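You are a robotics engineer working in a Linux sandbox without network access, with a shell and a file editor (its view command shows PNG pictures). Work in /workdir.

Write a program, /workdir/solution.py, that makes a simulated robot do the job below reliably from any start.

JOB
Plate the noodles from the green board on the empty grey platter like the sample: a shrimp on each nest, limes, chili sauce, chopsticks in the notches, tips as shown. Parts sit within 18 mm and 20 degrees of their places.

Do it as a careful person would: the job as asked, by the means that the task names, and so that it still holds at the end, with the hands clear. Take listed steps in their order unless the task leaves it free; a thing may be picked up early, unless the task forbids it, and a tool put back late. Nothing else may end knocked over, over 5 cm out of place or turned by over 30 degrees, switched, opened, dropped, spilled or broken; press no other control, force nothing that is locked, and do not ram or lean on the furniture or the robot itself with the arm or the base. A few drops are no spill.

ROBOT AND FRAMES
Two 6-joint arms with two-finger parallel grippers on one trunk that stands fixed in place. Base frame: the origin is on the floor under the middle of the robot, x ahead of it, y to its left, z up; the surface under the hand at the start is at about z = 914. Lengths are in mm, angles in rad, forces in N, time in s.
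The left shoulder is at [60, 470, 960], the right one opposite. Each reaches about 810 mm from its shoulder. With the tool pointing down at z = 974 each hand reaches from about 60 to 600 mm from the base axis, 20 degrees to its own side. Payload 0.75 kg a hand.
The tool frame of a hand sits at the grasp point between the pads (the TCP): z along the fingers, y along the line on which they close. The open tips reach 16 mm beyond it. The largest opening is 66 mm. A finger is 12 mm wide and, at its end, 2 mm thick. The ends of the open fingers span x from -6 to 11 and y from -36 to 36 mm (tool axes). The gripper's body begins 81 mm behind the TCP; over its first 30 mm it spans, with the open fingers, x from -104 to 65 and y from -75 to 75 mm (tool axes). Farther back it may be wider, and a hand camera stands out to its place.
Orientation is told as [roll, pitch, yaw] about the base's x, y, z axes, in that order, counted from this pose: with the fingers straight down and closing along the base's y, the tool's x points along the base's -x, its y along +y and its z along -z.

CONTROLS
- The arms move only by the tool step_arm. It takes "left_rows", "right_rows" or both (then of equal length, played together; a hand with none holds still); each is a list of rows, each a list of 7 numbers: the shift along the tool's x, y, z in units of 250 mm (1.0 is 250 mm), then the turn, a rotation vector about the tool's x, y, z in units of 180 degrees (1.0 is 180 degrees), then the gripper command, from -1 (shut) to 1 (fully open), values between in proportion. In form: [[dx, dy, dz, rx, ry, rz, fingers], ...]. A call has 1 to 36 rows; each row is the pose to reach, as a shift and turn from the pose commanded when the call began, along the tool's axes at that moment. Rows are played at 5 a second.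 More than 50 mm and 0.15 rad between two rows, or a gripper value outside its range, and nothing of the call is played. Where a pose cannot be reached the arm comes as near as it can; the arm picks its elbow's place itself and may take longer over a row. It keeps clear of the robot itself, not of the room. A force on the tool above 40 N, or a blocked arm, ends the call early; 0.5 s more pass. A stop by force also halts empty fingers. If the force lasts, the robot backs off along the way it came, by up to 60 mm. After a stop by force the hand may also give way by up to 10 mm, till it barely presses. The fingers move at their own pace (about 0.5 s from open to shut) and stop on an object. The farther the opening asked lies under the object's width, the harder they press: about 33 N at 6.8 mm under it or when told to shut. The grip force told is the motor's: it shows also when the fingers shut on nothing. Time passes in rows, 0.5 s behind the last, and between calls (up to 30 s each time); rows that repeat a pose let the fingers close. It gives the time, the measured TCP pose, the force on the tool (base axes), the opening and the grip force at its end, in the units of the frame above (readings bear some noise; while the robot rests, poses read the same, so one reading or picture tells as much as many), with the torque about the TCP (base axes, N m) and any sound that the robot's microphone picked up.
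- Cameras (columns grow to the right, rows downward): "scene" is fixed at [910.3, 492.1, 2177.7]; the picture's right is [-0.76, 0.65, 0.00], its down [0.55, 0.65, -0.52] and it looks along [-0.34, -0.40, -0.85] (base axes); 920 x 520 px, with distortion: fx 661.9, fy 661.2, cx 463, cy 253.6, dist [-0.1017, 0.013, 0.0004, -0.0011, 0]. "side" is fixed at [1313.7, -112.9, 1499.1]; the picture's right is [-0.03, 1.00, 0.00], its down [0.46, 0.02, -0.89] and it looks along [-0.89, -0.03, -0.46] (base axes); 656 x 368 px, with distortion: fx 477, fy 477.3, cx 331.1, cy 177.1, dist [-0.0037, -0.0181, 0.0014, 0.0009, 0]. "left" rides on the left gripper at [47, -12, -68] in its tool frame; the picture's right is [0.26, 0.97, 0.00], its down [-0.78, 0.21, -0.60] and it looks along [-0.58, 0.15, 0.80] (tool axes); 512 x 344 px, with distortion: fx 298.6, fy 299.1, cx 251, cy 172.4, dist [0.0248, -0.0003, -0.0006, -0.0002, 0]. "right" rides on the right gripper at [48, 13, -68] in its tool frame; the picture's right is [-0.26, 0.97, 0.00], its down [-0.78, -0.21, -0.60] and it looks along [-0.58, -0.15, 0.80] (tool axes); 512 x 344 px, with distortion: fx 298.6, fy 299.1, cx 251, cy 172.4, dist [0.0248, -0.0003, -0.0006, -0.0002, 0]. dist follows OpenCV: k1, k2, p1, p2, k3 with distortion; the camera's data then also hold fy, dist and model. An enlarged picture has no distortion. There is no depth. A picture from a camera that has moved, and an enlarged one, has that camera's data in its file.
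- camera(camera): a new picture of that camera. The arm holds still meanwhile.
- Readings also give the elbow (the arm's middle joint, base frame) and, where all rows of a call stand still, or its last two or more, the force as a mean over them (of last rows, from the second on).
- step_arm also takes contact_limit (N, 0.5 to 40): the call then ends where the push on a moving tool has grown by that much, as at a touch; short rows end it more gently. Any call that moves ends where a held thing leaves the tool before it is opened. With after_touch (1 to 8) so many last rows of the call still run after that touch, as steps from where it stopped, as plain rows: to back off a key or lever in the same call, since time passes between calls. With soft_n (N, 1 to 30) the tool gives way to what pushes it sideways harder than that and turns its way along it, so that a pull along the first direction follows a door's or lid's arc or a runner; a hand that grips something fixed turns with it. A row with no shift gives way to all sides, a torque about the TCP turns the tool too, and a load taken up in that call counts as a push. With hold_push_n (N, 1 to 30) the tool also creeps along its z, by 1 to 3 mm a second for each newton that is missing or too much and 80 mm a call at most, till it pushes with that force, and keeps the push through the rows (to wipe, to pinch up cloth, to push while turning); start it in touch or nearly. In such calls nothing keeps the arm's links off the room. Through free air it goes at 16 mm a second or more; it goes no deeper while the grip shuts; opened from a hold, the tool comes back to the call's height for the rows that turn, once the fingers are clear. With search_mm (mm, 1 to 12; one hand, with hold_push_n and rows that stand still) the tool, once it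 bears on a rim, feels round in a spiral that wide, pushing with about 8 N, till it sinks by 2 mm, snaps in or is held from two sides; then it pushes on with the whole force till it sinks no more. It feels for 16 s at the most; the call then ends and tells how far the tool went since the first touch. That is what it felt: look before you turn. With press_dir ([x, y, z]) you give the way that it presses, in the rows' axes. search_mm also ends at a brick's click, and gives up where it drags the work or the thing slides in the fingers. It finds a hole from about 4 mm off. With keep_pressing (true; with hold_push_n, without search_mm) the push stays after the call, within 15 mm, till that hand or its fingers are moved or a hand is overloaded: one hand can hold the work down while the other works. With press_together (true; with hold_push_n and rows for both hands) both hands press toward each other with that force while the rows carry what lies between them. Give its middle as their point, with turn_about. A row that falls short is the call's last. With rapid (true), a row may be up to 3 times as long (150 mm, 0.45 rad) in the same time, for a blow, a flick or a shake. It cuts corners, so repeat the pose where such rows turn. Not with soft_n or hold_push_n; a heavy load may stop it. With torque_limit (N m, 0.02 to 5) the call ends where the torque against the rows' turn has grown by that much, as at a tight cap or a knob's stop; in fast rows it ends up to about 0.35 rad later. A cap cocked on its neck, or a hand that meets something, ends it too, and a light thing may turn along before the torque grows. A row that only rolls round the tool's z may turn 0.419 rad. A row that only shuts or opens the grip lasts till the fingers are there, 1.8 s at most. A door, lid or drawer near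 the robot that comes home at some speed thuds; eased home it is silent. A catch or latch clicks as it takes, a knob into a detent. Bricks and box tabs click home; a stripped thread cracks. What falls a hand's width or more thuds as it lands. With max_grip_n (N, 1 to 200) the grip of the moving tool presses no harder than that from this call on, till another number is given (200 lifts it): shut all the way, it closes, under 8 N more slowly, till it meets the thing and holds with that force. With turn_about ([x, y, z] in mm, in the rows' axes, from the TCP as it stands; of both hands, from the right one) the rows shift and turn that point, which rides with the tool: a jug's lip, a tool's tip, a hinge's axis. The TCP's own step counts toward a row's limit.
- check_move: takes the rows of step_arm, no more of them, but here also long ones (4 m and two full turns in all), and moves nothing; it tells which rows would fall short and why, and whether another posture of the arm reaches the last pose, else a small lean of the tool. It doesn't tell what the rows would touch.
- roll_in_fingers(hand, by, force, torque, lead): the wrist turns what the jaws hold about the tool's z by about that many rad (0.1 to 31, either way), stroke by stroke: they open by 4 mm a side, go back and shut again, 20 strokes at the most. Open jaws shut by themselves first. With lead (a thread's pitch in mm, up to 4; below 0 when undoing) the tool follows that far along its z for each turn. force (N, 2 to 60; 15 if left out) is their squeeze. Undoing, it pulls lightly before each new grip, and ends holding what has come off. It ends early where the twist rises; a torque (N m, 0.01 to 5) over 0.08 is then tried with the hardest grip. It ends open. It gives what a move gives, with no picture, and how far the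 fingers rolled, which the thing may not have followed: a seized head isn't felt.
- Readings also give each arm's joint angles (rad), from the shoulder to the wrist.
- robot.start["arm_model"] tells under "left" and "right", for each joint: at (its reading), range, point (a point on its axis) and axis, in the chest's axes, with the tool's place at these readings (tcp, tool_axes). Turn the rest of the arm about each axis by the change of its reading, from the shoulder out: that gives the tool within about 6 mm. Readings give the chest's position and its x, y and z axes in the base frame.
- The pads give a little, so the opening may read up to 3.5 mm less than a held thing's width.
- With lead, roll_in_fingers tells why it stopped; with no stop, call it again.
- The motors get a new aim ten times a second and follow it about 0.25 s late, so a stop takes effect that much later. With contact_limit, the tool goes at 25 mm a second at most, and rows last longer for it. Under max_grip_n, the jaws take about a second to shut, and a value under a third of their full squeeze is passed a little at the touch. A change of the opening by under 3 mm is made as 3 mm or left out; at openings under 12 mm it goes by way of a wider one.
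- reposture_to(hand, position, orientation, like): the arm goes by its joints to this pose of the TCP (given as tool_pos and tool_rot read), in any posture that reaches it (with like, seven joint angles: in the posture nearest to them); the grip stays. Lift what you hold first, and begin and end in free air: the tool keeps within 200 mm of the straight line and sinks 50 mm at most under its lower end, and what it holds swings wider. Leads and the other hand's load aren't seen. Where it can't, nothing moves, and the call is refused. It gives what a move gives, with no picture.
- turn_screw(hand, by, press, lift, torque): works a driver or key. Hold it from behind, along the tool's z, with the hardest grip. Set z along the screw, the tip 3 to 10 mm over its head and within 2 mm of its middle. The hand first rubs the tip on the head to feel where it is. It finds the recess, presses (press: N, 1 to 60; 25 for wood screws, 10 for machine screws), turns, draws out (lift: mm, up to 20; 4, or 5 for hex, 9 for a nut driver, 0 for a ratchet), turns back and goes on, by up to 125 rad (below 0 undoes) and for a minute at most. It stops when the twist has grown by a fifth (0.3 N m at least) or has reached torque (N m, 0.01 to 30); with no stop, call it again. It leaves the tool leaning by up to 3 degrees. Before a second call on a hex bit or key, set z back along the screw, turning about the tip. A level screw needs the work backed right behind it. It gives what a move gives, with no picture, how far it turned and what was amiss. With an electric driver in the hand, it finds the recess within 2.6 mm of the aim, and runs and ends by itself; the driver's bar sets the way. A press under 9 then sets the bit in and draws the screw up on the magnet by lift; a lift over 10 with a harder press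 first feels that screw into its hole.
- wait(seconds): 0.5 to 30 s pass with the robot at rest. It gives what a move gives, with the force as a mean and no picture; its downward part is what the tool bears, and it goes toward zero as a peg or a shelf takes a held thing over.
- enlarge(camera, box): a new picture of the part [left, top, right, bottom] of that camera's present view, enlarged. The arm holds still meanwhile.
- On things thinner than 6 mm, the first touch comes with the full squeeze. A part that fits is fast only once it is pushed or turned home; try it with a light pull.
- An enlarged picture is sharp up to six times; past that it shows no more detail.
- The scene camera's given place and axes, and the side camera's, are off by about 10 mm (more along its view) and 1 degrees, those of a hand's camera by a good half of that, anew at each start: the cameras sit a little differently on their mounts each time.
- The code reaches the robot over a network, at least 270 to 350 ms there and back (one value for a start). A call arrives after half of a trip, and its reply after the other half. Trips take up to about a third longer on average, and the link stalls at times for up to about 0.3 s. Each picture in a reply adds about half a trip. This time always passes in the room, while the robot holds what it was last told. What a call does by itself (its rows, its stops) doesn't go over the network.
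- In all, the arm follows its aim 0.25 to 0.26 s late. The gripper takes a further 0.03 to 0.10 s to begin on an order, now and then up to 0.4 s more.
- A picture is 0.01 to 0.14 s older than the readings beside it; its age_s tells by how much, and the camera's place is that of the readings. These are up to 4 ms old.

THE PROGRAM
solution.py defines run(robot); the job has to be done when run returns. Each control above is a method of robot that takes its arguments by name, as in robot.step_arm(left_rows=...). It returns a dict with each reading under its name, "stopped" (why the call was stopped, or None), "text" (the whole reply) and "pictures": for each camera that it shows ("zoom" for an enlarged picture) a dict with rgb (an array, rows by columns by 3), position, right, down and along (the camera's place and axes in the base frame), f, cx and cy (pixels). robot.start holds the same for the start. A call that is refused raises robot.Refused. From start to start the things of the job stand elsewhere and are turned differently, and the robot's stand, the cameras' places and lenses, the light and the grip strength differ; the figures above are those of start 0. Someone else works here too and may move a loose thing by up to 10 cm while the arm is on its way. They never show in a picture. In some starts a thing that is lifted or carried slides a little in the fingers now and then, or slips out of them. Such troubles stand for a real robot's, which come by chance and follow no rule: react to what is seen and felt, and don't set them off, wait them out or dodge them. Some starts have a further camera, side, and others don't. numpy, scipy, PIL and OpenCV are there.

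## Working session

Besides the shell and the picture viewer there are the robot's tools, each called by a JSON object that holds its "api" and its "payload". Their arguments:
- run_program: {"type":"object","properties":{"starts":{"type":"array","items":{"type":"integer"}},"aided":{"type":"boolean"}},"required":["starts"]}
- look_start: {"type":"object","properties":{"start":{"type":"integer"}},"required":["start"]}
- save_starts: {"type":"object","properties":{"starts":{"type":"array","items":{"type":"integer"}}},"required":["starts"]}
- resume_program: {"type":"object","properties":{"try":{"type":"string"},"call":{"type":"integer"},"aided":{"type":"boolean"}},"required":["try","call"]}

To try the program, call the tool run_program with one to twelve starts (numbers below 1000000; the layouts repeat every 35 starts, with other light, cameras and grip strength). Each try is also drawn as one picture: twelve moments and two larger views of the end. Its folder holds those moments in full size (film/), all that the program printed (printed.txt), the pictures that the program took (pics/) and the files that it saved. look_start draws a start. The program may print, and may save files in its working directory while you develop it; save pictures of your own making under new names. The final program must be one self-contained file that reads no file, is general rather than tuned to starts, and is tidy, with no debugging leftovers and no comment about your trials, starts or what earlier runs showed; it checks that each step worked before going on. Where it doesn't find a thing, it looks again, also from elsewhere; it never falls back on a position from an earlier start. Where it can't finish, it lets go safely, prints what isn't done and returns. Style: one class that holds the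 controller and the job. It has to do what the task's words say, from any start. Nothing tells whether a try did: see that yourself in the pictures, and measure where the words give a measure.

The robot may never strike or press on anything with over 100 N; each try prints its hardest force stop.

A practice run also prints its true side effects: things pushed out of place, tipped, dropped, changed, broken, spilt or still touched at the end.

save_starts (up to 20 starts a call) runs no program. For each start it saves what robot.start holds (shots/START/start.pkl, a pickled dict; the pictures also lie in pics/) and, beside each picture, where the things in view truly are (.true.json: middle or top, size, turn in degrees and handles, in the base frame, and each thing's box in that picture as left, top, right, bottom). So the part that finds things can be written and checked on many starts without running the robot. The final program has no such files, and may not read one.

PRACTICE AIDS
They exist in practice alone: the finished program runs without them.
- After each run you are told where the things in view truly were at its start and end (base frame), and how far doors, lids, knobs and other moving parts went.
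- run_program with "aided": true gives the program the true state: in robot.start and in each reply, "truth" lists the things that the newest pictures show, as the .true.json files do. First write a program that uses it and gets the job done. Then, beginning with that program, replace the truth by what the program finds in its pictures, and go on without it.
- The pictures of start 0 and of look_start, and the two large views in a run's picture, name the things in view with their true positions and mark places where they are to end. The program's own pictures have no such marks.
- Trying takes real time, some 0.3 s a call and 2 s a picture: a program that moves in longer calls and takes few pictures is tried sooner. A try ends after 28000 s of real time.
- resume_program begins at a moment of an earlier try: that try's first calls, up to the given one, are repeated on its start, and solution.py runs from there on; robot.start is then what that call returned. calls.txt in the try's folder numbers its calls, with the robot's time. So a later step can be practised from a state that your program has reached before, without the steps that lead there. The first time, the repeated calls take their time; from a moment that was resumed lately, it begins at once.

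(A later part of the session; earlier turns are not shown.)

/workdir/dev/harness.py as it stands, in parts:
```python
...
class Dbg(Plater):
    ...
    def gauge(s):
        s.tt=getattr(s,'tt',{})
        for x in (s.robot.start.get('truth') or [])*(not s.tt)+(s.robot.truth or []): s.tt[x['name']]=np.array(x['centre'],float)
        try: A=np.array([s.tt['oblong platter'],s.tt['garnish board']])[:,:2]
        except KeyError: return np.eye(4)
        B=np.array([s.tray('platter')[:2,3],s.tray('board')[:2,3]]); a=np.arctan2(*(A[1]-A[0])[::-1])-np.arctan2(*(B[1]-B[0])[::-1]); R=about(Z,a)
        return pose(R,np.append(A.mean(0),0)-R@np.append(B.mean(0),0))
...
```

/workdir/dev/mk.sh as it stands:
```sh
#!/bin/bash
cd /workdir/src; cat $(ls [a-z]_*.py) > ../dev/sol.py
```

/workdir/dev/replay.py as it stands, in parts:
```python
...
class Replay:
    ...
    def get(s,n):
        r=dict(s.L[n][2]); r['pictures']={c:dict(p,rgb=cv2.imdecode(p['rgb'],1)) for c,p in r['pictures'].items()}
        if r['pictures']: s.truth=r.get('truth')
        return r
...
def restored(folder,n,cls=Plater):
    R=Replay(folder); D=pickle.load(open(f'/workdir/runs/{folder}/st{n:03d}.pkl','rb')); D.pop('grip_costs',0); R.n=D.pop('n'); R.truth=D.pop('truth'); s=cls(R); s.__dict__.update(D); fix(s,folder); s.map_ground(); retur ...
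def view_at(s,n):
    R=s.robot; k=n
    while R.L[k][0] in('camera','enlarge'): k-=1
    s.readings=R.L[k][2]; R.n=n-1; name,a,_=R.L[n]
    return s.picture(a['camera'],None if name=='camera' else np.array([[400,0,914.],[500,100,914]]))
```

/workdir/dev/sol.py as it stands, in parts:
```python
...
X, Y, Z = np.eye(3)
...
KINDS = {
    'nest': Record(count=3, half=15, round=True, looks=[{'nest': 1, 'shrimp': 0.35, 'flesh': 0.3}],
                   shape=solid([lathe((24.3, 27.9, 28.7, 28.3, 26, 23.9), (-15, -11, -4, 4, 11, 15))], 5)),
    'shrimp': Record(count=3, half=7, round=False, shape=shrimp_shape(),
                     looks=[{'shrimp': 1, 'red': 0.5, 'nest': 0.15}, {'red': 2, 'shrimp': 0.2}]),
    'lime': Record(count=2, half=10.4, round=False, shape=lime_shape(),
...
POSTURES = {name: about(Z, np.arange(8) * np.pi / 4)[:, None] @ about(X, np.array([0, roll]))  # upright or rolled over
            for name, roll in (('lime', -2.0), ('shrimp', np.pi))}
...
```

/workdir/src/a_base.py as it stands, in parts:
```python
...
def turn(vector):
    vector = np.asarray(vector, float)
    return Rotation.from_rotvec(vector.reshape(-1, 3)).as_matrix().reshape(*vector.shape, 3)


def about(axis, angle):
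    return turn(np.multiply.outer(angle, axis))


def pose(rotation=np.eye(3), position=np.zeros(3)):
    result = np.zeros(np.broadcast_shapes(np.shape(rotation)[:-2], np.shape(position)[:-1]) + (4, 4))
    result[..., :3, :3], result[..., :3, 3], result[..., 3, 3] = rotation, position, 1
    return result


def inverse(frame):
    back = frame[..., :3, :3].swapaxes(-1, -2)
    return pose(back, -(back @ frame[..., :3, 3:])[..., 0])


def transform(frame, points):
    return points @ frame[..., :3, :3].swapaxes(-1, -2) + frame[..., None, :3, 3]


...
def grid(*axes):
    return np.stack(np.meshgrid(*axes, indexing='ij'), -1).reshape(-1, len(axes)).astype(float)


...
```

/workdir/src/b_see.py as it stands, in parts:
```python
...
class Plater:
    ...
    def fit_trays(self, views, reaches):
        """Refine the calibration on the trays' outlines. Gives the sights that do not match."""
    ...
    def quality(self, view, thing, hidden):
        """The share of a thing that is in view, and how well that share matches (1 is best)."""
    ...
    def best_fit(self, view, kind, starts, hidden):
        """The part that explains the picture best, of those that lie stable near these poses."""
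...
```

```bash
cd /workdir; cat src/e_job.py; diff -r src_v9 src_flip | head -150
```

```text
    # -------------------------------------------------------------------------------------- looking

    def zoom_on(self, name, margin):
        """An enlarged view of a tray, the things nearest to it and a margin."""
        points = np.vstack([transform(self.tray(name), grid(*np.outer(TRAY_SIZE[name], (-0.5, 0.5)), (20,))),
                            *(transform(thing.pose, 0.7 * KINDS[thing.kind].shape.skin)
                              for thing in self.things if self.nearest_tray(thing) == name)])
        return self.picture('scene', (points[:, None] + margin * np.array([X, -X, Y, -Y])).reshape(-1, 3))

    def view_pose(self, hand, spot, roll, tilt):
        """A pose from which the hand's camera sees a spot on the counter."""
        axes = pointing(hand, spot, roll, tilt)
        sight = axes @ unit(np.array([-0.4, 0, 1]))
        return self.within_reach(hand, pose(axes, np.append(spot[:2], COUNTER) + 150 * sight / sight[2]))

    def calibrate(self):
        """Find the trays, and fit the cameras and the arms to their outlines in views from all sides."""
        self.grip = dict.fromkeys(SIDE, 1.0)
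        for hand in SIDE:
            self.park(hand)
        whole = self.picture('scene')
        if not all(self.find_tray(whole, name) for name in TRAYS):
            return False
        views = [self.zoom_on(name, 70) for name in TRAYS]
        for hand, name in (('left', 'board'), ('right', 'platter')):
            for roll, tilt, along in ((-2.3, 0.5, 90), (-1.4, 0, -90), (-0.5, 0.3, 60), (0.4, 0, -60), (1.3, 0.5, 90),
                                      (2.2, 0.1, -90), (0.8, 0.6, None)):
                spot = (transform(self.tray(name), along * X[None])[0] if along else
                        (self.tray('board')[:3, 3] + self.tray('platter')[:3, 3]) / 2)
                self.travel(hand, self.view_pose(hand, spot, roll * SIDE[hand], tilt), 42)
                views.append(self.picture(hand))
            self.park(hand)
            if not self.fit_fingers(hand, views[-7:]):
                return False
        wrong = self.fit_trays(views, (35, 30, 25, 25, 20, 15, 12, 10, 8, 6, 5, 4, 3, 3, 2, 2, 1.5))
        self.spread *= 6
        whole.pose = self.camera(whole, self.state)
        self.find_front_edge(whole)
        self.orient_board(views[1])
        self.weigh_notches(views[0])
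        return len(wrong) < 6 and not any(sight.view.name == 'scene' for sight in wrong)

    def survey(self):
        """Bring all knowledge up to date from the scene camera, with both arms out of its way."""
        for hand in SIDE:
            self.park(hand)
        for margin, least in ((50, 1.4), (60, 1.05), (140, 1.05)):
            for name in TRAYS:
                view = self.zoom_on(name, margin)
                if name in self.misplaced_trays(view) and self.find_tray(self.picture('scene'), name):
                    view = self.zoom_on(name, margin + 20)
                    self.fit_trays([view], (15, 12, 10, 8, 6, 5, 4, 3, 2, 1.5))
                for thing in self.things:
                    self.track(view, thing, focus=False)
                self.detect(view, least)
            if not self.missing():
                return

    def search(self):
        """Look round the trays from close by, until all parts are known."""
        for hand, name in (('left', 'board'), ('right', 'platter')):
            for x, y in ((-1, -1), (0, -1), (1, -1), (1, 1), (0, 1), (-1, 1)):
                if self.missing():
                    spot = transform(self.tray(name), np.array([[150 * x, 0.4 * TRAY_SIZE[name][1] * y, 0]]))[0]
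                    self.travel(hand, self.view_pose(hand, spot, self.rng.uniform(-1, 1), 0.3))
                    view = self.picture(hand)
                    self.misplaced_trays(view)
                    self.detect(view, 1.05)
            self.park(hand)

    def look_at(self, hand, thing):
        """Measure a thing with the hand's camera. Gives whether it is still there, and the same way up as thought."""
        view, overturned = self.picture(hand), thing.overturned
        self.misplaced_trays(view)
        self.track(view, thing, focus=True)
        return self.knows(thing) and bool(thing.overturned) == bool(overturned)

    def inspect(self, thing):
        """Take a close look at a thing, if a hand gets there; at a lime from the side of its upper face."""
        middle, obstacles, looks = thing.pose[:3, 3], self.obstacles(self.things), []
        normal = (thing.pose @ LIME_FACE)[:3, 2] if thing.kind == 'lime' else Z
        for hand in SIDE:
            axes = pointing(hand, middle, *grid(np.linspace(-2.8, 2.8, 15), (0, 0.3, 0.6, 0.85)).T)
            tools = pose(axes, middle - axes @ (-5, 0, 62))
            facing = unit((tools @ self.mount[hand])[:, :3, 3] - middle) @ normal
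            costs = self.strain(hand, tools, OPEN, OPEN, obstacles) - 10 * np.minimum(facing, 0.8) + self.rng.random(len(tools))
            looks.append((costs.min(), hand, tools[costs.argmin()]))
        cost, hand, tool = min(looks, key=lambda look: look[0])
        if np.isfinite(cost):
            self.grip[hand] = 1.0
            if self.travel(hand, tool):
                self.look_at(hand, thing)
            self.park(hand)

    def check_held(self, view):
        """Measure how the part sits between the fingers. (A chopstick is squared up by them.)"""
        thing, tool = self.held, view.pose @ inverse(self.eye(view.name, self.state))
        thing.pose, back = tool @ thing.in_hand, inverse(view.pose)
        if thing.kind == 'stick':
            return
        evidence = evidence_for(view, thing.kind, view.hidden)
        area = agreement(view, thing.kind, evidence, back @ thing.pose)[1] * (1 - NEUTRAL)

        def judge(poses):
            change = difference(thing.in_hand, inverse(tool) @ poses)
            doubt = 0.006 * np.linalg.norm(change * (1, 1, 4, 30, 30, 20), axis=-1)
            return poses, agreement(view, thing.kind, evidence, back @ poses)[0] / area - doubt
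        play = KINDS[thing.kind].play + (0, 0, 3, 0, 0, 0)
        thing.pose = climb(judge, thing.pose[None], 0.6 * play, 10, self.rng)[0]
        seen = inverse(tool) @ self.polish(view, thing, view.hidden).pose
        change = np.append((seen - thing.in_hand)[:3, 3], difference(inverse(seen), inverse(thing.in_hand))[3:])
        change *= change ** 2 / (change ** 2 + np.square(IN_HAND_NOISE))
        thing.in_hand = pose(turn(change[3:]) @ thing.in_hand[:3, :3], thing.in_hand[:3, 3] + change[:3])
        thing.pose = tool @ thing.in_hand

    # -------------------------------------------------------------------------------------- the job

    def approach(self, move):
        """Bring the hand over a thing and look at it from there, until the grip is settled. Gives that grip, or None."""
        hand, thing, grip = move.hand, move.thing, self.choose_grip(move)
        for attempt in range(4):
            before, self.grip[hand] = grip, 2 * grip.opening / OPEN - 1
            if not self.travel(hand, grip.tool @ pose(position=-48 * Z)):
                self.failed_grips.append(grip.tool)
                return None
            grip = self.choose_grip(move, before.tool) if self.look_at(hand, thing) else None
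            if grip is None:
                break
            change = difference(before.tool, grip.tool)
            if np.linalg.norm(change[:3]) < 8 and np.linalg.norm(change[3:]) < 0.25:
                return grip
        self.failed_grips.append(before.tool)
        return None

    def pick(self, move):
        """Take a thing and try the grip with a short lift. Gives whether it is in the hand."""
        hand, thing, grip = move.hand, move.thing, self.approach(move)
        if grip is None:
            return False
        self.grip[hand] = 2 * grip.opening / OPEN - 1
        tips = fingers_at(grip.tool, grip.opening)
        touch = thing.kind == 'lime' and (tips[:, 2] - height_at(self.ground, tips)).min() < FLOOR_GAP + 1
        if (self.move(hand, [grip.tool @ pose(position=-36 * Z)], 8) and self.settle(hand, shifted(grip.tool, 2 * touch * Z), 6)
                and (not touch or self.touch_down(hand, grip.tool))):
            thing.shut = 0.68 * grip.width * (thing.kind == 'lime')  # if it slips, the tips are not to sweep the ground
            thing.width, start = self.set_fingers(hand, thing.shut, max_grip_n=GRIP_FORCE[thing.kind]), self.tool(hand)
            if abs(thing.width + 1 - grip.width) < 0.1 * grip.width + 3 and self.pinches(hand, thing):
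                self.move(hand, [shifted(start, 9 * Z)], 3)
                if self.set_fingers(hand, thing.shut) > thing.width - 1.5:
                    self.things, self.held = self.others(thing), thing
                    thing.origin, thing.grip, thing.in_hand = start, grip, inverse(grip.tool) @ thing.pose
                    thing.in_hand[[0, 2], 3] = (inverse(start) @ thing.pose)[[0, 2], 3]
                    return True
                if self.pinches(hand, thing):
                    self.move(hand, [shifted(start, 2 * Z)], 3, touching=True)
            self.distrust(thing.kind, grip)
        self.failed_grips.append(grip.tool)
        self.let_go(hand, grip.opening)
        return False

    def distrust(self, kind, grip):
        """Prefer other ways to hold this kind of part after a grip has slipped."""
        extra = 0.7 * (self.grip_costs[kind] - GRIPS[kind].costs) + 1.5 * (GRIPS[kind].widths == grip.width)
        self.grip_costs[kind] = GRIPS[kind].costs + extra - extra.min()

    def shove(self, move):
        """Push a thing along a planned path, if a close look finds it where it was taken to be."""
        hand, thing, before = move.hand, move.thing, move.thing.pose
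        self.grip[hand] = 2 * move.opening / OPEN - 1
        if (self.travel(hand, move.path[0] @ pose(position=-48 * Z)) and self.look_at(hand, thing)
                and np.linalg.norm(difference(before, thing.pose) * (1, 1, 1, 12, 12, 12)) < 6):
            if self.move(hand, [move.path[0] @ pose(position=-36 * Z)], 8) and self.settle(hand, move.path[0], 6):
                self.move(hand, move.path[1:], 5, touching=True)
                self.move(hand, [move.path[-2]], 5, touching=True)
            self.things = self.others(thing)
            self.let_go(hand, move.opening)

    def let_go(self, hand, opening):
        """Open the fingers and draw them back along their length."""
        self.held = None
        self.set_fingers(hand, opening)
        self.move(hand, [self.tool(hand) @ pose(position=-back * Z) for back in (12, 50)], 10)

    def put_pose(self, hand, goal, turns):
        """The best tool pose that sets the held part down on a goal, or None."""
        thing, width = self.held, self.readings[hand + '_gripper_width']
        kind, drops = KINDS[thing.kind], np.array([0, 1, 2, 3.5, 5])
        errors = np.vstack([np.zeros(6), self.rng.uniform(-1, 1, (30, 6))])
        exact = (goal @ turns.poses)[:, None]
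        rough = exact @ twist(errors * kind.doubt)
        exact_low, rough_low = (transform(poses, kind.shape.skin)[..., 2].min(-1, keepdims=True) for poses in (exact, rough))
        tools = shifted((rough @ inverse(thing.in_hand))[:, :, None], (exact_low - rough_low + drops)[..., None] * Z)
        costs = self.strain(hand, tools, min(width + 11, OPEN), width, self.obstacles(self.things))
        costs = costs + turns.costs[:, None, None] + 3 * np.linalg.norm(errors, axis=1, keepdims=True) + 0.7 * drops
        return tools.reshape(-1, 4, 4)[costs.argmin()] if np.isfinite(costs).any() else None

    def carry(self, hand, goal, turns):
        """Bring the held part over a goal and check there how it sits in the fingers. Gives the tool's last pose, or None."""
        tool = self.put_pose(hand, goal, turns)
        for attempt in range(4):
            if tool is None or not self.travel(hand, shifted(tool, 14 * Z), 24):
                break
            name, view = self.nearest_tray(Record(pose=goal)), self.picture(hand)
            on_tray = inverse(self.tray(name)) @ goal
            self.check_held(view)
            if name in self.misplaced_trays(view) and name in self.misplaced_trays(self.zoom_on(name, 50)):
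                break
            goal = self.tray(name) @ on_tray
            before, tool = tool, self.put_pose(hand, goal, turns)
            if tool is not None and np.linalg.norm(difference(before, tool) * (1, 1, 1, 40, 40, 40)) < 14:
                return tool
        return None

    def put(self, move):
        """Set the held part down on its goal or, where that fails, back where it was."""
        hand, thing = move.hand, self.held
        tool = self.carry(hand, move.goal, move.turns)
        if tool is None and self.still_holds(hand):
            self.failed_grips.append(thing.origin)
            tool = shifted(thing.origin, Z)
            self.travel(hand, shifted(tool, 14 * Z), 24)
        if tool is not None and self.settle(hand, shifted(tool, 6 * Z), 6):
            self.move(hand, [shifted(tool, -Z)], 3, touching=True)
        if self.pinches(hand, thing):
            landing = self.tool(hand) @ thing.in_hand
            if thing.overturned and lean(landing @ LIME_FLIP) < lean(landing):
                landing, thing.overturned, self.turnovers = landing @ LIME_FLIP, None, self.turnovers + 1
            thing.pose = levelled(KINDS[thing.kind].shape, landing, self.support(thing.kind))
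            self.things.append(thing)
        else:
            self.distrust(thing.kind, thing.grip)
        self.let_go(hand, min(thing.width + 11, OPEN))
        if self.knows(thing):
            self.look_at(hand, thing)

    def work(self):
        """Gives the places that are still empty at the end."""
        if not any(self.calibrate() for attempt in range(2)):
            return self.places()
        if self.notch_vote < 0:
            self.state[SLOT['platter']][2] += np.pi
            self.map_ground()
        stalls, unfound, stuck = 0, [], None
        for attempt in range(90):
            self.survey()
            if set(self.missing()) - set(unfound):
                self.search()
            for thing in self.things:
                if thing.kind == 'lime' and thing.overturned is None and lean(thing.pose) < 0.7:
                    self.inspect(thing)
            places, unfound = self.places(), self.missing()
            move = None if stuck is None or self.relays > 7 else self.rescue(stuck)
            if move is None:
                move, stuck = self.next_move(places), None
            if move is None:
                if all(place.thing for place in places) or stalls == 3:
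                    break
                stalls, unfound = stalls + 1, []
                for thing in self.loose(places)[:1]:
                    self.inspect(thing)
                    stuck = thing.pose[:3, 3]
                continue
            self.tries[move.thing.kind] += 1
            if move.path is not None:
                self.shove(move)
            elif self.pick(move):
                self.put(move)
                self.relays = 0 if move.final else self.relays + 1
        else:
            self.survey()
        return [place for place in self.places() if not place.thing]


def run(robot):
    empty = Plater(robot).work()
    print('Not done: ' + ', '.join(place.kind for place in empty) if empty else 'All parts are plated.')
diff -r src_v9/a_base.py src_flip/a_base.py
21a22
> UPSIDE_DOWN = 2.6  # is what leans more than this
255c256,257
< LIME_POSTURES = about(Z, np.arange(8) * np.pi / 4)[:, None] @ about(X, np.array([0, -2.0]))  # on a face or on its skin
---
> POSTURES = {name: about(Z, np.arange(8) * np.pi / 4)[:, None] @ about(X, np.array([0, roll]))  # upright or rolled over
>             for name, roll in (('lime', -2.0), ('shrimp', np.pi))}
512c514,519
<     return lowered(shape, pose(about(Z, heading(frame)), frame[:3, 3]), heights)
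---
>     way_up = DOWN if lean(frame) > UPSIDE_DOWN else np.eye(3)
>     return lowered(shape, pose(about(Z, heading(frame @ pose(way_up))) @ way_up, frame[:3, 3]), heights)
> 
> 
> def wrong_way_up(thing):
>     return bool(thing.overturned or lean(thing.pose) > UPSIDE_DOWN)
diff -r src_v9/a_grip.py src_flip/a_grip.py
54c54,61
< def leeway(kind, yaws=(0,), rolls=(0,), drops=(0,)):
---
> def either_way_up(grips):
>     """A shrimp's grips, and their mirror images for one that lies upside down."""
>     mirrored = dict(vars(grips), families=-1 - grips.families,
>                     tools=pose(np.diag([1, 1, -1]), 2 * Z) @ grips.tools @ np.diag([1, -1, 1, 1]))
>     return Record(**{name: np.concatenate([column, mirrored[name]]) for name, column in vars(grips).items()})
> 
> 
> def leeway(kind, yaws=(0,), rolls=(0,), drops=(0,), axis=Y):
60,61c67,68
<     slide, swing = (kind == 'shrimp') * np.array([roll / 10, np.maximum(roll, 0) / 4.5])
<     turns = pose(about(Z, np.radians(yaw - swing)) @ about(-X if kind == 'lime' else Y, np.radians(roll)), np.outer(slide, X))
---
>     slide, swing = (kind == 'shrimp') * axis[1] * np.array([roll / 10, np.maximum(roll, 0) / 4.5])
>     turns = pose(about(Z, np.radians(yaw - swing)) @ about(-X if kind == 'lime' else axis, np.radians(roll)), np.outer(slide, X))
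85,87c92,96
<     'shrimp': grip_table('shrimp', ([(1, 2.8, 1, 88, 44, 0), (1, -0.6, 1, 101, 44, 0.1), (3.5, 6, 1, 73, 41, 0.5),
<                                      (-1.7, 3.2, 1, 117, 43, 0.3), (-1.6, 2, 1, 126, 43.5, 0.7)], TILTS,
<                                     [(7, 2, 0, 0), (7, 3.5, 0, 1), (7, 1.3, -4, 1.5), (7, 1.3, 4, 1.5)])),
---
>     'shrimp': either_way_up(grip_table(
>         'shrimp',
>         ([(1, 2.8, 1, 88, 44, 0), (1, -0.6, 1, 101, 44, 0.1), (3.5, 6, 1, 73, 41, 0.5), (-1.7, 3.2, 1, 117, 43, 0.3),
>           (-1.6, 2, 1, 126, 43.5, 0.7)], TILTS, [(7, 2, 0, 0), (7, 3.5, 0, 1), (7, 1.3, -4, 1.5), (7, 1.3, 4, 1.5)]),
>         ([(1, 2.8, 1, 88, 44, 2), (1, -0.6, 1, 101, 44, 2)], (-55, 55), [(7, 2, 0, 0), (7, 3.5, 0, 1)]))),
97,99c106,111
< TURN_OVER = leeway('lime', rolls=(-20, -30, -40), drops=(2, 4))
< TURN_OVER.poses = TURN_OVER.poses @ LIME_FLIP
< TURNING_COSTS = np.where(lean(TURN_OVER.poses[2] @ GRIPS['lime'].tools) > np.pi - 0.9, 18, np.inf)
---
> # A shrimp that lies upside down is stood on its rim, a little past upright, so that it falls the right way up.
> TURN_OVER = {'lime': leeway('lime', rolls=(-20, -30, -40), drops=(2, 4)),
>              'shrimp': leeway('shrimp', rolls=(-78, -70, 70, 78), drops=(2,), axis=X)}
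> TURN_OVER['lime'].poses = TURN_OVER['lime'].poses @ LIME_FLIP
> TURN_OVER['shrimp'].costs /= 6
> TURNING_COSTS = np.where(lean(TURN_OVER['lime'].poses[2] @ GRIPS['lime'].tools) > np.pi - 0.9, 18, np.inf)
diff -r src_v9/b_see.py src_flip/b_see.py
291c291
<         """The part that explains the picture best, near these poses or, for a lime that fits badly, rolled over."""
---
>         """The part that explains the picture best, near these poses or, where it fits badly, in another posture."""
293,294c293,294
<         if kind == 'lime' and best.edge < 0.7 and best.match > 0.3:
<             other = self.best_fit(view, kind, pose(LIME_POSTURES.reshape(-1, 3, 3), best.pose[:3, 3]), hidden)
---
>         if kind in POSTURES and best.edge < 0.7 and best.match > 0.3:
>             other = self.best_fit(view, kind, pose(POSTURES[kind].reshape(-1, 3, 3), best.pose[:3, 3]), hidden)
399a400,402
>             sight = (view.pose[:3, 3] - spot) / (view.pose[2, 3] - spot[2])
>             if name == 'shrimp' and height_at(self.support(name), spot + 30 * sight[None])[0] > heights[at] + 20:
>                 spot = spot + 30 * sight  # what seems to lie behind a nest lies on it
401d403
<                 sight = (view.pose[:3, 3] - spot) / (view.pose[2, 3] - spot[2])
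diff -r src_v9/c_plan.py src_flip/c_plan.py
86c86
<         planned, allowed = (TURN_OVER, TURN_OVER) if turn_over else (FOR_A_WHILE[kind], LEEWAY[kind])
---
>         planned, allowed = (TURN_OVER[kind], TURN_OVER[kind]) if turn_over else (FOR_A_WHILE[kind], LEEWAY[kind])
94c94
<         With no goal, the thing is just set aside.
---
>         With no goal, the thing is just set aside. So is, first of all, a shrimp on a nest that has to move.
96a97,101
>         for other in others:
>             if (kind, other.kind) == ('nest', 'shrimp') and np.linalg.norm((other.pose - thing.pose)[:2, 3]) < 28:
>                 move = self.route(other, None)
>                 if np.isfinite(move.cost):
>                     return move
101c106
<         if thing.overturned:
---
>         if kind in TURN_OVER and wrong_way_up(thing):
103c108,109
<             moves += self.spot_moves(thing, picks, dict.fromkeys(SIDE, TURNING_COSTS))
---
>             if kind == 'lime':
>                 moves += self.spot_moves(thing, picks, dict.fromkeys(SIDE, TURNING_COSTS))
216c222
<         """A move that sets the thing at this spot aside or, if it is hemmed in, a neighbour (upper ones first). Or None."""
---
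>         """A move that sets the thing at this spot aside or, if it is hemmed in, a neighbour. Or None."""
220c226
<         near.sort(key=lambda thing: np.linalg.norm(thing.pose[:2, 3] - spot[:2]) - thing.pose[2, 3] / 2)
---
>         near.sort(key=lambda thing: np.linalg.norm(thing.pose[:2, 3] - spot[:2]))
diff -r src_v9/e_job.py src_flip/e_job.py
74c74
<         view, overturned = self.picture(hand), thing.overturned
---
>         view, way_up = self.picture(hand), wrong_way_up(thing)
77c77
<         return self.knows(thing) and bool(thing.overturned) == bool(overturned)
---
>         return self.knows(thing) and wrong_way_up(thing) == way_up
```

```bash
cd /workdir/dev; cat harness.py; cat k1.py; cat fl5.py; cat ed.py; cat f.sh
```

```text
"""development wrapper: logs everything, the controller itself never sees the truth"""
import pickle,time,traceback,sys
from sol import *
import sol,viz
np.set_printoptions(linewidth=220,suppress=True,precision=1)
NAME={'noodle nest':'nest','jumbo shrimp':'shrimp','lime wedge':'lime','chili sauce dish':'dish','red chopstick':'stick'}
class Log:
    def __init__(s,robot,start=None):
        s.r=robot; s.start=start or robot.start; s.Refused=robot.Refused; s.n=0; s.truth=s.start.get('truth'); s.f=open('log.pkl','wb'); pickle.dump(('start',{},s.start),s.f); s.t0=time.time()
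    def __getattr__(s,name):
        def f(**k):
            r=getattr(s.r,name)(**k); s.n+=1; q=dict(r); q['pictures']={}
            for c,p in r.get('pictures',{}).items():
                q['pictures'][c]=dict(p,rgb=cv2.imencode('.png',p['rgb'])[1]); s.truth=r.get('truth')
            pickle.dump((name,k,q),s.f); s.f.flush(); return r
        return f
OUT=None; SNAP=False
def say(*a):
    global OUT
    OUT=OUT or open('dbg.txt','w'); print(*a,file=OUT,flush=True)
class Dbg(Plater):
    mv=None; sights=()
    def play(s,hand,aims,**k):
        s.mv=s.mv or open('moves.pkl','wb'); s.played=aims; return super().play(hand,aims,**k)
    def tag(s): return f"[{s.robot.n} {s.readings['t']:.0f}s]"
    def move(s,hand,w,pace,**k):
        q0=joints_of(hand,s.read_tool(hand)); a0=s.aim[hand]; s.played=[]; ok=super().move(hand,w,pace,**k); pickle.dump(dict(hand=hand,q0=q0,a0=a0,aims=np.array(s.played),a1=s.aim[hand],q1=joints_of(hand,s.read_tool(hand)),ok=ok,pace=pace,held=s.held and s.held.kind,n=s.robot.n),s.mv); s.mv.flush(); T=s.within_reach(hand,w[-1]); M=s.tool(hand)
        say(s.tag(),'   move',hand[0],pace,'to',T[:3,3],'err',M[:3,3]-T[:3,3],f'{np.degrees(np.linalg.norm(difference(T,M)[3:])):.1f}',f'up {s.upward_push(hand):.1f}','w',s.readings[hand+'_gripper_width'],s.readings[hand+'_finger_force'],(s.readings['stopped'] or '')[:70],'SHORT'*('out of reach' in s.readings['text']),s.readings.get('sound') or s.readings.get('sounds') or ''); return ok
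    def set_fingers(s,hand,o,**k):
        w=super().set_fingers(hand,o,**k); say(s.tag(),'   fingers',round(o,1),'->',w,s.readings[hand+'_finger_force'],(s.readings['stopped'] or '')[:60]); return w
    def cmp(s,t):
        T=[x for x in s.robot.truth or [] if NAME.get(x['name'])==t.kind]
        if not T: return ''
        G=s.gauge(); p=transform(G,t.pose[None,:3,3])[0]; x=min(T,key=lambda x:np.linalg.norm(p-x['centre']))
        return f"err {p-x['centre']} yaw {0 if KINDS[t.kind].round else np.degrees(wrapped(np.arctan2(t.pose[1,0],t.pose[0,0])+heading(G)-np.radians(x['yaw']))):.0f} tilt {np.degrees(lean(t.pose)):.0f}/{x['tilt']}"
    def gauge(s):
        s.tt=getattr(s,'tt',{})
        for x in (s.robot.start.get('truth') or [])*(not s.tt)+(s.robot.truth or []): s.tt[x['name']]=np.array(x['centre'],float)
        try: A=np.array([s.tt['oblong platter'],s.tt['garnish board']])[:,:2]
        except KeyError: return np.eye(4)
        B=np.array([s.tray('platter')[:2,3],s.tray('board')[:2,3]]); a=np.arctan2(*(A[1]-A[0])[::-1])-np.arctan2(*(B[1]-B[0])[::-1]); R=about(Z,a)
        return pose(R,np.append(A.mean(0),0)-R@np.append(B.mean(0),0))
    def snap(s,view):
        if 'L' not in s.robot.__dict__ and SNAP: cv2.imwrite(f'v{s.robot.n:03d}.jpg',viz.draw(s,view),[1,85])
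    def misplaced_trays(s,view):
        w=super().misplaced_trays(view); say(s.tag(),'  see',view.name,' '.join(f'{x.name[0]}{x.share*10:.0f}' for x in s.sights if x.share==x.share),'WRONG'*len(w))
        if s.held: s.snap(view)
        return w
    def track(s,view,t,focus):
        old=t.pose.copy(); super().track(view,t,focus); d=difference(old,t.pose); d[5]*=not KINDS[t.kind].round
        if not s.knows(t): say(f'        LOST {t.kind} {old[:3,3]} m{t.match:.2f}',s.cmp(t))
        elif np.linalg.norm(d[:3])>2.5 or np.linalg.norm(d[3:])>.15 or focus: say(f'        upd {t.kind} {t.pose[:3,3]} by {np.linalg.norm(d[:3]):.1f}/{np.degrees(np.linalg.norm(d[3:])):.0f} m{t.match:.2f} e{t.edge:.2f} {s.cmp(t)}',*(['lines',np.round(t.__dict__.pop('lines'),3).tolist(),'OVERTURNED'*int(bool(t.overturned))] if hasattr(t,'lines') else []))
        if focus: s.snap(view)
    def detect(s,view,least=1.05):
        n=len(s.things); super().detect(view,least); s.snap(view)
        for t in s.things[n:]: say(f'        NEW {t.kind} {t.pose[:3,3]} m{t.match:.2f} e{t.edge:.2f} {s.cmp(t)}')
    def check_held(s,view):
        old=s.held.in_hand; super().check_held(view); d=difference(old,s.held.in_hand); say(s.tag(),'  held',s.held.kind,'shift(tool)',s.held.in_hand[:3,3]-old[:3,3],'turn',np.degrees(old[:3,:3]@d[3:]),f'm{s.held.match:.2f} e{s.held.edge:.2f}',s.cmp(s.held))
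    def calibrate(s):
        ok=super().calibrate(); G=s.gauge(); say(s.tag(),'calibrated',ok,'vote',round(s.notch_vote,1),' '.join(f'{x.name[0]}{x.share*10:.0f}' for x in s.sights if x.share==x.share),'gauge',G[:2,3],'edge',s.front_edge,*[np.degrees(s.state[SLOT[h,'joints']]) for h in SIDE]); return ok
    def dump(s):
        D={k:v for k,v in s.__dict__.items() if k not in('robot','mv','sights','ground','wider_ground','focus','room','fits')}
        D['things']=[Record(**{k:(None if k=='view' else v) for k,v in t.__dict__.items()}) for t in s.things]
        D['readings']={k:v for k,v in s.readings.items() if k!='pictures'}; D['n']=s.robot.n; D['truth']=s.robot.truth
        pickle.dump(D,open(f'st{s.robot.n:03d}.pkl','wb'))
    @classmethod
    def resumed(cls,robot,folder,n):
        import lg
        D=pickle.load(open(f'/workdir/runs/{folder}/st{n:03d}.pkl','rb')); start=pickle.load(open(f'/workdir/runs/{folder}/log.pkl','rb'))[2]
        robot=Log(robot,start); D.pop('grip_costs',0); robot.n=D.pop('n'); robot.truth=D.pop('truth'); s=cls(robot); s.__dict__.update(D); s.front_edge=308 if int(folder.split('start')[1])%35 in (2,6,9,13,16,19,26,27) else 260; s.map_ground(); [t.__dict__.setdefault('overturned',False) for t in s.things]; return s
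    def next_move(s,places):
        s.dump(); t0=time.time(); m=super().next_move(places); say(s.tag(),'PLACES',''.join('x' if p.thing else '-' for p in places),'missing',s.missing(),f'real {time.time()-s.robot.t0:.0f}s')
        if m: s.focus=m.thing; say(s.tag(),'MOVE',m.thing.kind,m.hand,'shove' if m.path is not None else 'final' if m.final else 'flip' if m.turns is TURN_OVER else 'relay',f'cost {m.cost:.1f}',m.thing.pose[:3,3],f'lean {np.degrees(lean(m.thing.pose)):.0f}','->',(m.goal if m.path is None else m.path[-1])[:3,3],s.cmp(m.thing))
        return m
    def rescue(s,spot):
        s.dump(); m=super().rescue(spot)
        if m: say(s.tag(),'MOVE',m.thing.kind,m.hand,'shove' if m.path is not None else 'relay',f'cost {m.cost:.1f}',m.thing.pose[:3,3],f'lean {np.degrees(lean(m.thing.pose)):.0f}','->',(m.goal if m.path is None else m.path[-1])[:3,3],s.cmp(m.thing),'RESCUE')
        return m
    def inspect(s,t): say(s.tag(),'INSPECT',t.kind,t.pose[:3,3]); super().inspect(t)
    def search(s): say(s.tag(),'SEARCH',s.missing()); super().search()
    def choose_grip(s,m,near=None):
        g=super().choose_grip(m,near); say(s.tag(),'  grip',g and f'w{g.width} tilt {180-np.degrees(lean(g.tool)):.0f} at {g.tool[:3,3]}'); return g
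    def pick(s,m):
        ok=super().pick(m)
        if not ok: say(s.tag(),'PICK FAILED')
        return ok
def run(robot,cls=Dbg):
    try:
        P=cls(Log(robot)); e=P.work(); print('empty:',[p.kind for p in e or []]); say('END',[p.kind for p in e or []])
    except Exception: say(traceback.format_exc()); print(traceback.format_exc()[-600:])

def resume(robot,folder,n):
    try:
        P=Dbg.resumed(robot,folder,n); P.calibrate=lambda:True; P.notch_vote=abs(P.notch_vote); P.dump=lambda:None; e=P.work(); print('empty:',[p.kind for p in e or []]); say('END',[p.kind for p in e or []])
    except Exception: say(traceback.format_exc()); print(traceback.format_exc()[-600:])
# kinematic dry run of the planner on the true layouts
import os,sys,time,pickle,json; t0=time.time()
from sol import *
np.set_printoptions(linewidth=220,suppress=True,precision=1)
NAME={'noodle nest':'nest','jumbo shrimp':'shrimp','lime wedge':'lime','chili sauce dish':'dish','red chopstick':'stick'}
def layout(s):
    P=Plater(Record(start=pickle.load(open(f'/workdir/shots/{s}/start.pkl','rb')))); T={}
    for c in('scene','side','left','right'):
        try: L=json.load(open(f'/workdir/shots/{s}/pics/000_{c}.true.json'))['things']
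        except FileNotFoundError: continue
        for t in L: T[t['name'],tuple(t['centre'])]=t
    T=list(T.values())
    if s==16 and not any(t['name']=='oblong platter' for t in T): T.append(dict(name='oblong platter',centre=[526,-71,923],yaw=-165))
    if s==16 and not any(t['name']=='garnish board' for t in T): T.append(dict(name='garnish board',centre=[461,296,926],yaw=-88))
    for n,k in(('oblong platter','platter'),('garnish board','board')):
        t=[t for t in T if t['name']==n][0]; P.state[SLOT[k]]=*t['centre'][:2],np.radians(t['yaw'])
    P.front_edge=308 if s%35 in (2,6,9,13,16,19,26,27) else 260; P.map_ground()
    for t in T:
        if t['name'] in NAME:
            k=NAME[t['name']]; sh=KINDS[k].shape; tilt=t['tilt'] if t['tilt']<90 else abs(t['tilt']-120); R=about(Z,np.radians(t['yaw']+180*(t['tilt']>=90)))
            az=np.linspace(0,2*np.pi,72); C=pose(turn(np.radians(tilt)*np.c_[np.cos(az),np.sin(az),0*az])@R,t['centre']); C=lowered(sh,C,P.ground)
            P.things.append(Record(kind=k,pose=C[C[:,2,3].argmin()],overturned=k=='lime' and (t['tilt']>=90 or 'FLIP' in os.environ)))
    return P
if __name__=='__main__':
 print('import',time.time()-t0,{k:len(g.costs) for k,g in GRIPS.items()})
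 for s in map(int,sys.argv[1:]):
    try: P=layout(s)
    except IndexError: print(s,'no truth'); continue
    t0=time.time(); o=[]
    for r in range(30):
        pl=P.places()
        if all(p.thing for p in pl): break
        m=P.next_move(pl)
        if not m: o.append('STUCK '+str([p.kind for p in pl if not p.thing])); break
        if m.path is not None:
            th=m.thing; d=(m.path[-1]-m.path[0])[:3,3]*(1,1,0); d*=1-7/np.linalg.norm(d); th.pose=levelled(KINDS[th.kind].shape,shifted(th.pose,d),P.ground); o.append(f'{th.kind[:2]}{m.hand[0].upper()}~{m.cost:.0f}{d[:2].round()}t{180-np.degrees(lean(m.path[0])):.0f}'); continue
        g=P.choose_grip(m); th=m.thing; G=inverse(th.pose)@g.tool; tools=m.goal@m.turns.poses@G
        c=P.strain(m.hand,tools,g.opening,g.width,P.obstacles([t for t in P.things if t is not th]))+m.turns.costs
        o+=bool(th.kind in('lime',) or m.cost>5.5)*[f"{th.kind[:2]}{m.hand[0].upper()}{'' if m.final else '^' if m.turns is TURN_OVER else '>'}{m.cost:.0f}[{180-np.degrees(lean(g.tool)):.0f},{180-np.degrees(lean(tools[c.argmin()])):.0f}{'' if th.kind not in('shrimp','lime') else ',w%.0f'%g.width}]"]; th.pose=m.goal; th.overturned&=m.turns is not TURN_OVER
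    print(s,len(P.things),r,f'{time.time()-t0:.0f}s',' '.join(o),flush=True)
from bm import *
from mont import mont
def job(a):
    f,n,ks=a; out=[]
    for k in ks:
        s=restored(f,n,Dbg)
        if s.robot.L[k][0]=='step_arm': continue
        v=view_at(s,k); X=[x for x in s.robot.truth if NAME.get(x['name'])=='shrimp' and x['tilt']>100]
        if not X: continue
        s.things=[t for t in s.things if t.kind!='shrimp']; s.fit_trays([v],(4,3,2,1.5)); s.tt={x['name']:np.array(x['centre'],float) for x in s.robot.start['truth']}
        p=transform(inverse(s.gauge()),np.array([X[0]['centre']],float))[0]; st=pose(POSTURES['shrimp'][:,0],p)
        if s.quality(v,Record(kind='shrimp',pose=st[0]),v.hidden)[0]<.3: continue
        a=s.best_fit(v,'shrimp',st,v.hidden); b=s.best_fit(v,'shrimp',pose(POSTURES['shrimp'][:,1],a.pose[:3,3]),v.hidden)
        print(f[-3:],k,v.name,np.round([a.visible,a.match,a.edge,b.match,b.edge,b.score-a.score],2).tolist(),np.degrees(lean(b.pose)).round(),err(s,b,X[0]),flush=True)
        im=list(s.robot.get(k)['pictures'].values())[0]['rgb'][...,::-1].copy(); sh=KINDS['shrimp'].shape; pl=inverse(v.pose)@b.pose
        c=project(v,pl[None,:3,3])[0]; r=40*v.f/pl[2,3]; M=np.array([[150/r,0,150-c[0]*150/r],[0,150/r,150-c[1]*150/r]]); im=cv2.warpAffine(im,M,(300,300))
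        for q in project(v,transform(pl,outline(v,sh,pl,v.hidden,2)[0])): cv2.circle(im,tuple(int(x) for x in M@(*q,1)),1,(255,0,0),-1)
        cv2.putText(im,f'{f[-3:]}:{k}',(5,20),0,.6,(255,255,255),2); out.append(im)
    return out
if __name__=='__main__':
    J=[('035_start714',248,(243,244,247,248,251)),('035_start706',276,(272,273,275,276,278,291,292,295)),('035_start706',312,(311,312,314,324,325,327,337,338,341)),('035_start714',270,(267,269,)),('035_start706',358,(355,357))]
    cv2.imwrite('/tmp/m.png',mont(sum(Pool(2).map(job,J,1),[]),5))
def sub(f,a,b):
    f='/workdir/src/'+f if '/' not in f else f
    s=open(f).read(); assert s.count(a)==1,(f,a,s.count(a)); open(f,'w').write(s.replace(a,b))
#!/bin/bash
awk -v a=$2 -v b=$3 '{ if (match($0,/^\[[0-9]+/)) n=substr($0,2,RLENGTH-1)+0; if (n>=a && n<=b) print }' $(ls -d /workdir/runs/*$1 | tail -1)/dbg.txt | cut -c1-${4:-190}
```

```bash
cd /workdir/dev; export OMP_NUM_THREADS=1; cat > fl6.py <<'E'
from bm import *
def job(a):
    f,n,ks=a
    for k in ks:
        s=restored(f,n,Dbg)
        if s.robot.L[k][0]=='step_arm': continue
        v=view_at(s,k); X=[x for x in s.robot.truth if NAME.get(x['name'])=='shrimp' and x['tilt']>100]
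        if not X: continue
        s.things=[t for t in s.things if t.kind!='shrimp']; s.fit_trays([v],(4,3,2,1.5)); s.tt={x['name']:np.array(x['centre'],float) for x in s.robot.start['truth']}
        p=transform(inverse(s.gauge()),np.array([X[0]['centre']],float))[0]; st=pose(POSTURES['shrimp'][:,0],p)
        if s.quality(v,Record(kind='shrimp',pose=st[0]),v.hidden)[0]<.3: continue
        s.seat=lambda t:False
        b=s.best_fit(v,'shrimp',pose(POSTURES['shrimp'][:,1],p),v.hidden)
        print(f[-3:],k,v.name,np.round([b.match,b.edge],2).tolist(),'up in shrimp',b.pose[2,:3].round(2).tolist(),b.pose[2,3].round(1),X[0]['centre'],X[0]['tilt'],flush=True)
if __name__=='__main__':
    J=[('035_start714',248,(243,244,247,248,251)),('035_start706',276,(272,273,275,276,278,291,292,295)),('035_start706',312,(311,312,314,324,325,327,337,338,341))]
    Pool(2).map(job,J,1)
    sh=KINDS['shrimp'].shape; a=grid(np.linspace(-.25,.25,51),np.linspace(-.25,.25,51),(0,)); R=turn(a)@about(X,np.pi)
    com=np.array([0.5,3.5,1]); h=-((sh.skin-com)@R.swapaxes(-1,-2))[...,2].min(1); k=h.argmin(); print(a[k],R[k][2],h[k],sh.skin[:,2].min(),sh.skin[:,2].max())
E
./mk.sh; python fl6.py 2>&1 | tail -30
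```

```text
714 243 scene [0.99, 0.47] up in shrimp [-0.01, 0.02, -1.0] 922.7 [317.0, -17.0, 920.0] 172
706 273 scene [0.99, 0.68] up in shrimp [-0.0, 0.2, -0.98] 922.4 [664.0, 193.0, 920.0] 172
714 247 scene [0.97, 0.62] up in shrimp [0.02, 0.17, -0.99] 923.7 [317.0, -17.0, 920.0] 172
706 275 scene [1.01, 0.71] up in shrimp [0.05, 0.07, -1.0] 924.0 [664.0, 193.0, 920.0] 172
714 248 scene [0.94, 0.7] up in shrimp [0.02, 0.19, -0.98] 923.8 [317.0, -17.0, 920.0] 172
706 276 scene [0.97, 0.71] up in shrimp [0.03, 0.08, -1.0] 923.9 [664.0, 193.0, 920.0] 172
714 251 right [0.94, 0.8] up in shrimp [-0.03, 0.19, -0.98] 919.4 [317.0, -17.0, 920.0] 172
706 278 left [0.84, 0.4] up in shrimp [0.03, 0.2, -0.98] 921.8 [664.0, 193.0, 920.0] 172
706 311 scene [0.87, 0.62] up in shrimp [-0.05, 0.08, -1.0] 923.4 [476.0, 6.0, 920.0] 172
706 291 scene [0.94, 0.73] up in shrimp [-0.45, -0.49, -0.75] 932.2 [502.0, -4.0, 930.0] 141
706 312 scene [0.83, 0.48] up in shrimp [-0.02, 0.08, -1.0] 923.0 [476.0, 6.0, 920.0] 172
706 292 scene [0.9, 0.76] up in shrimp [-0.42, -0.52, -0.74] 931.9 [502.0, -4.0, 930.0] 141
706 314 left [0.56, 0.45] up in shrimp [0.08, 0.14, -0.99] 921.5 [476.0, 6.0, 920.0] 172
706 295 left [0.76, 0.73] up in shrimp [-0.28, -0.53, -0.8] 930.3 [502.0, -4.0, 930.0] 141
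706 324 scene [0.91, 0.54] up in shrimp [0.03, 0.18, -0.98] 923.0 [441.0, 5.0, 920.0] 172
706 325 scene [0.89, 0.5] up in shrimp [0.03, 0.06, -1.0] 924.2 [441.0, 5.0, 920.0] 172
706 327 left [0.8, 0.5] up in shrimp [0.05, 0.19, -0.98] 921.8 [441.0, 5.0, 920.0] 172
706 337 scene [0.93, 0.57] up in shrimp [0.11, 0.11, -0.99] 923.5 [464.0, 21.0, 920.0] 172
706 338 scene [0.91, 0.49] up in shrimp [0.09, 0.15, -0.99] 923.0 [464.0, 21.0, 920.0] 172
706 341 right [0.88, 0.39] up in shrimp [0.05, 0.11, -0.99] 921.2 [464.0, 21.0, 920.0] 172
[-0.1 -0.   0. ] [ 0.   0.1 -1. ] 7.531494997024223 -7.6217905273340225 9.624585885002928
```

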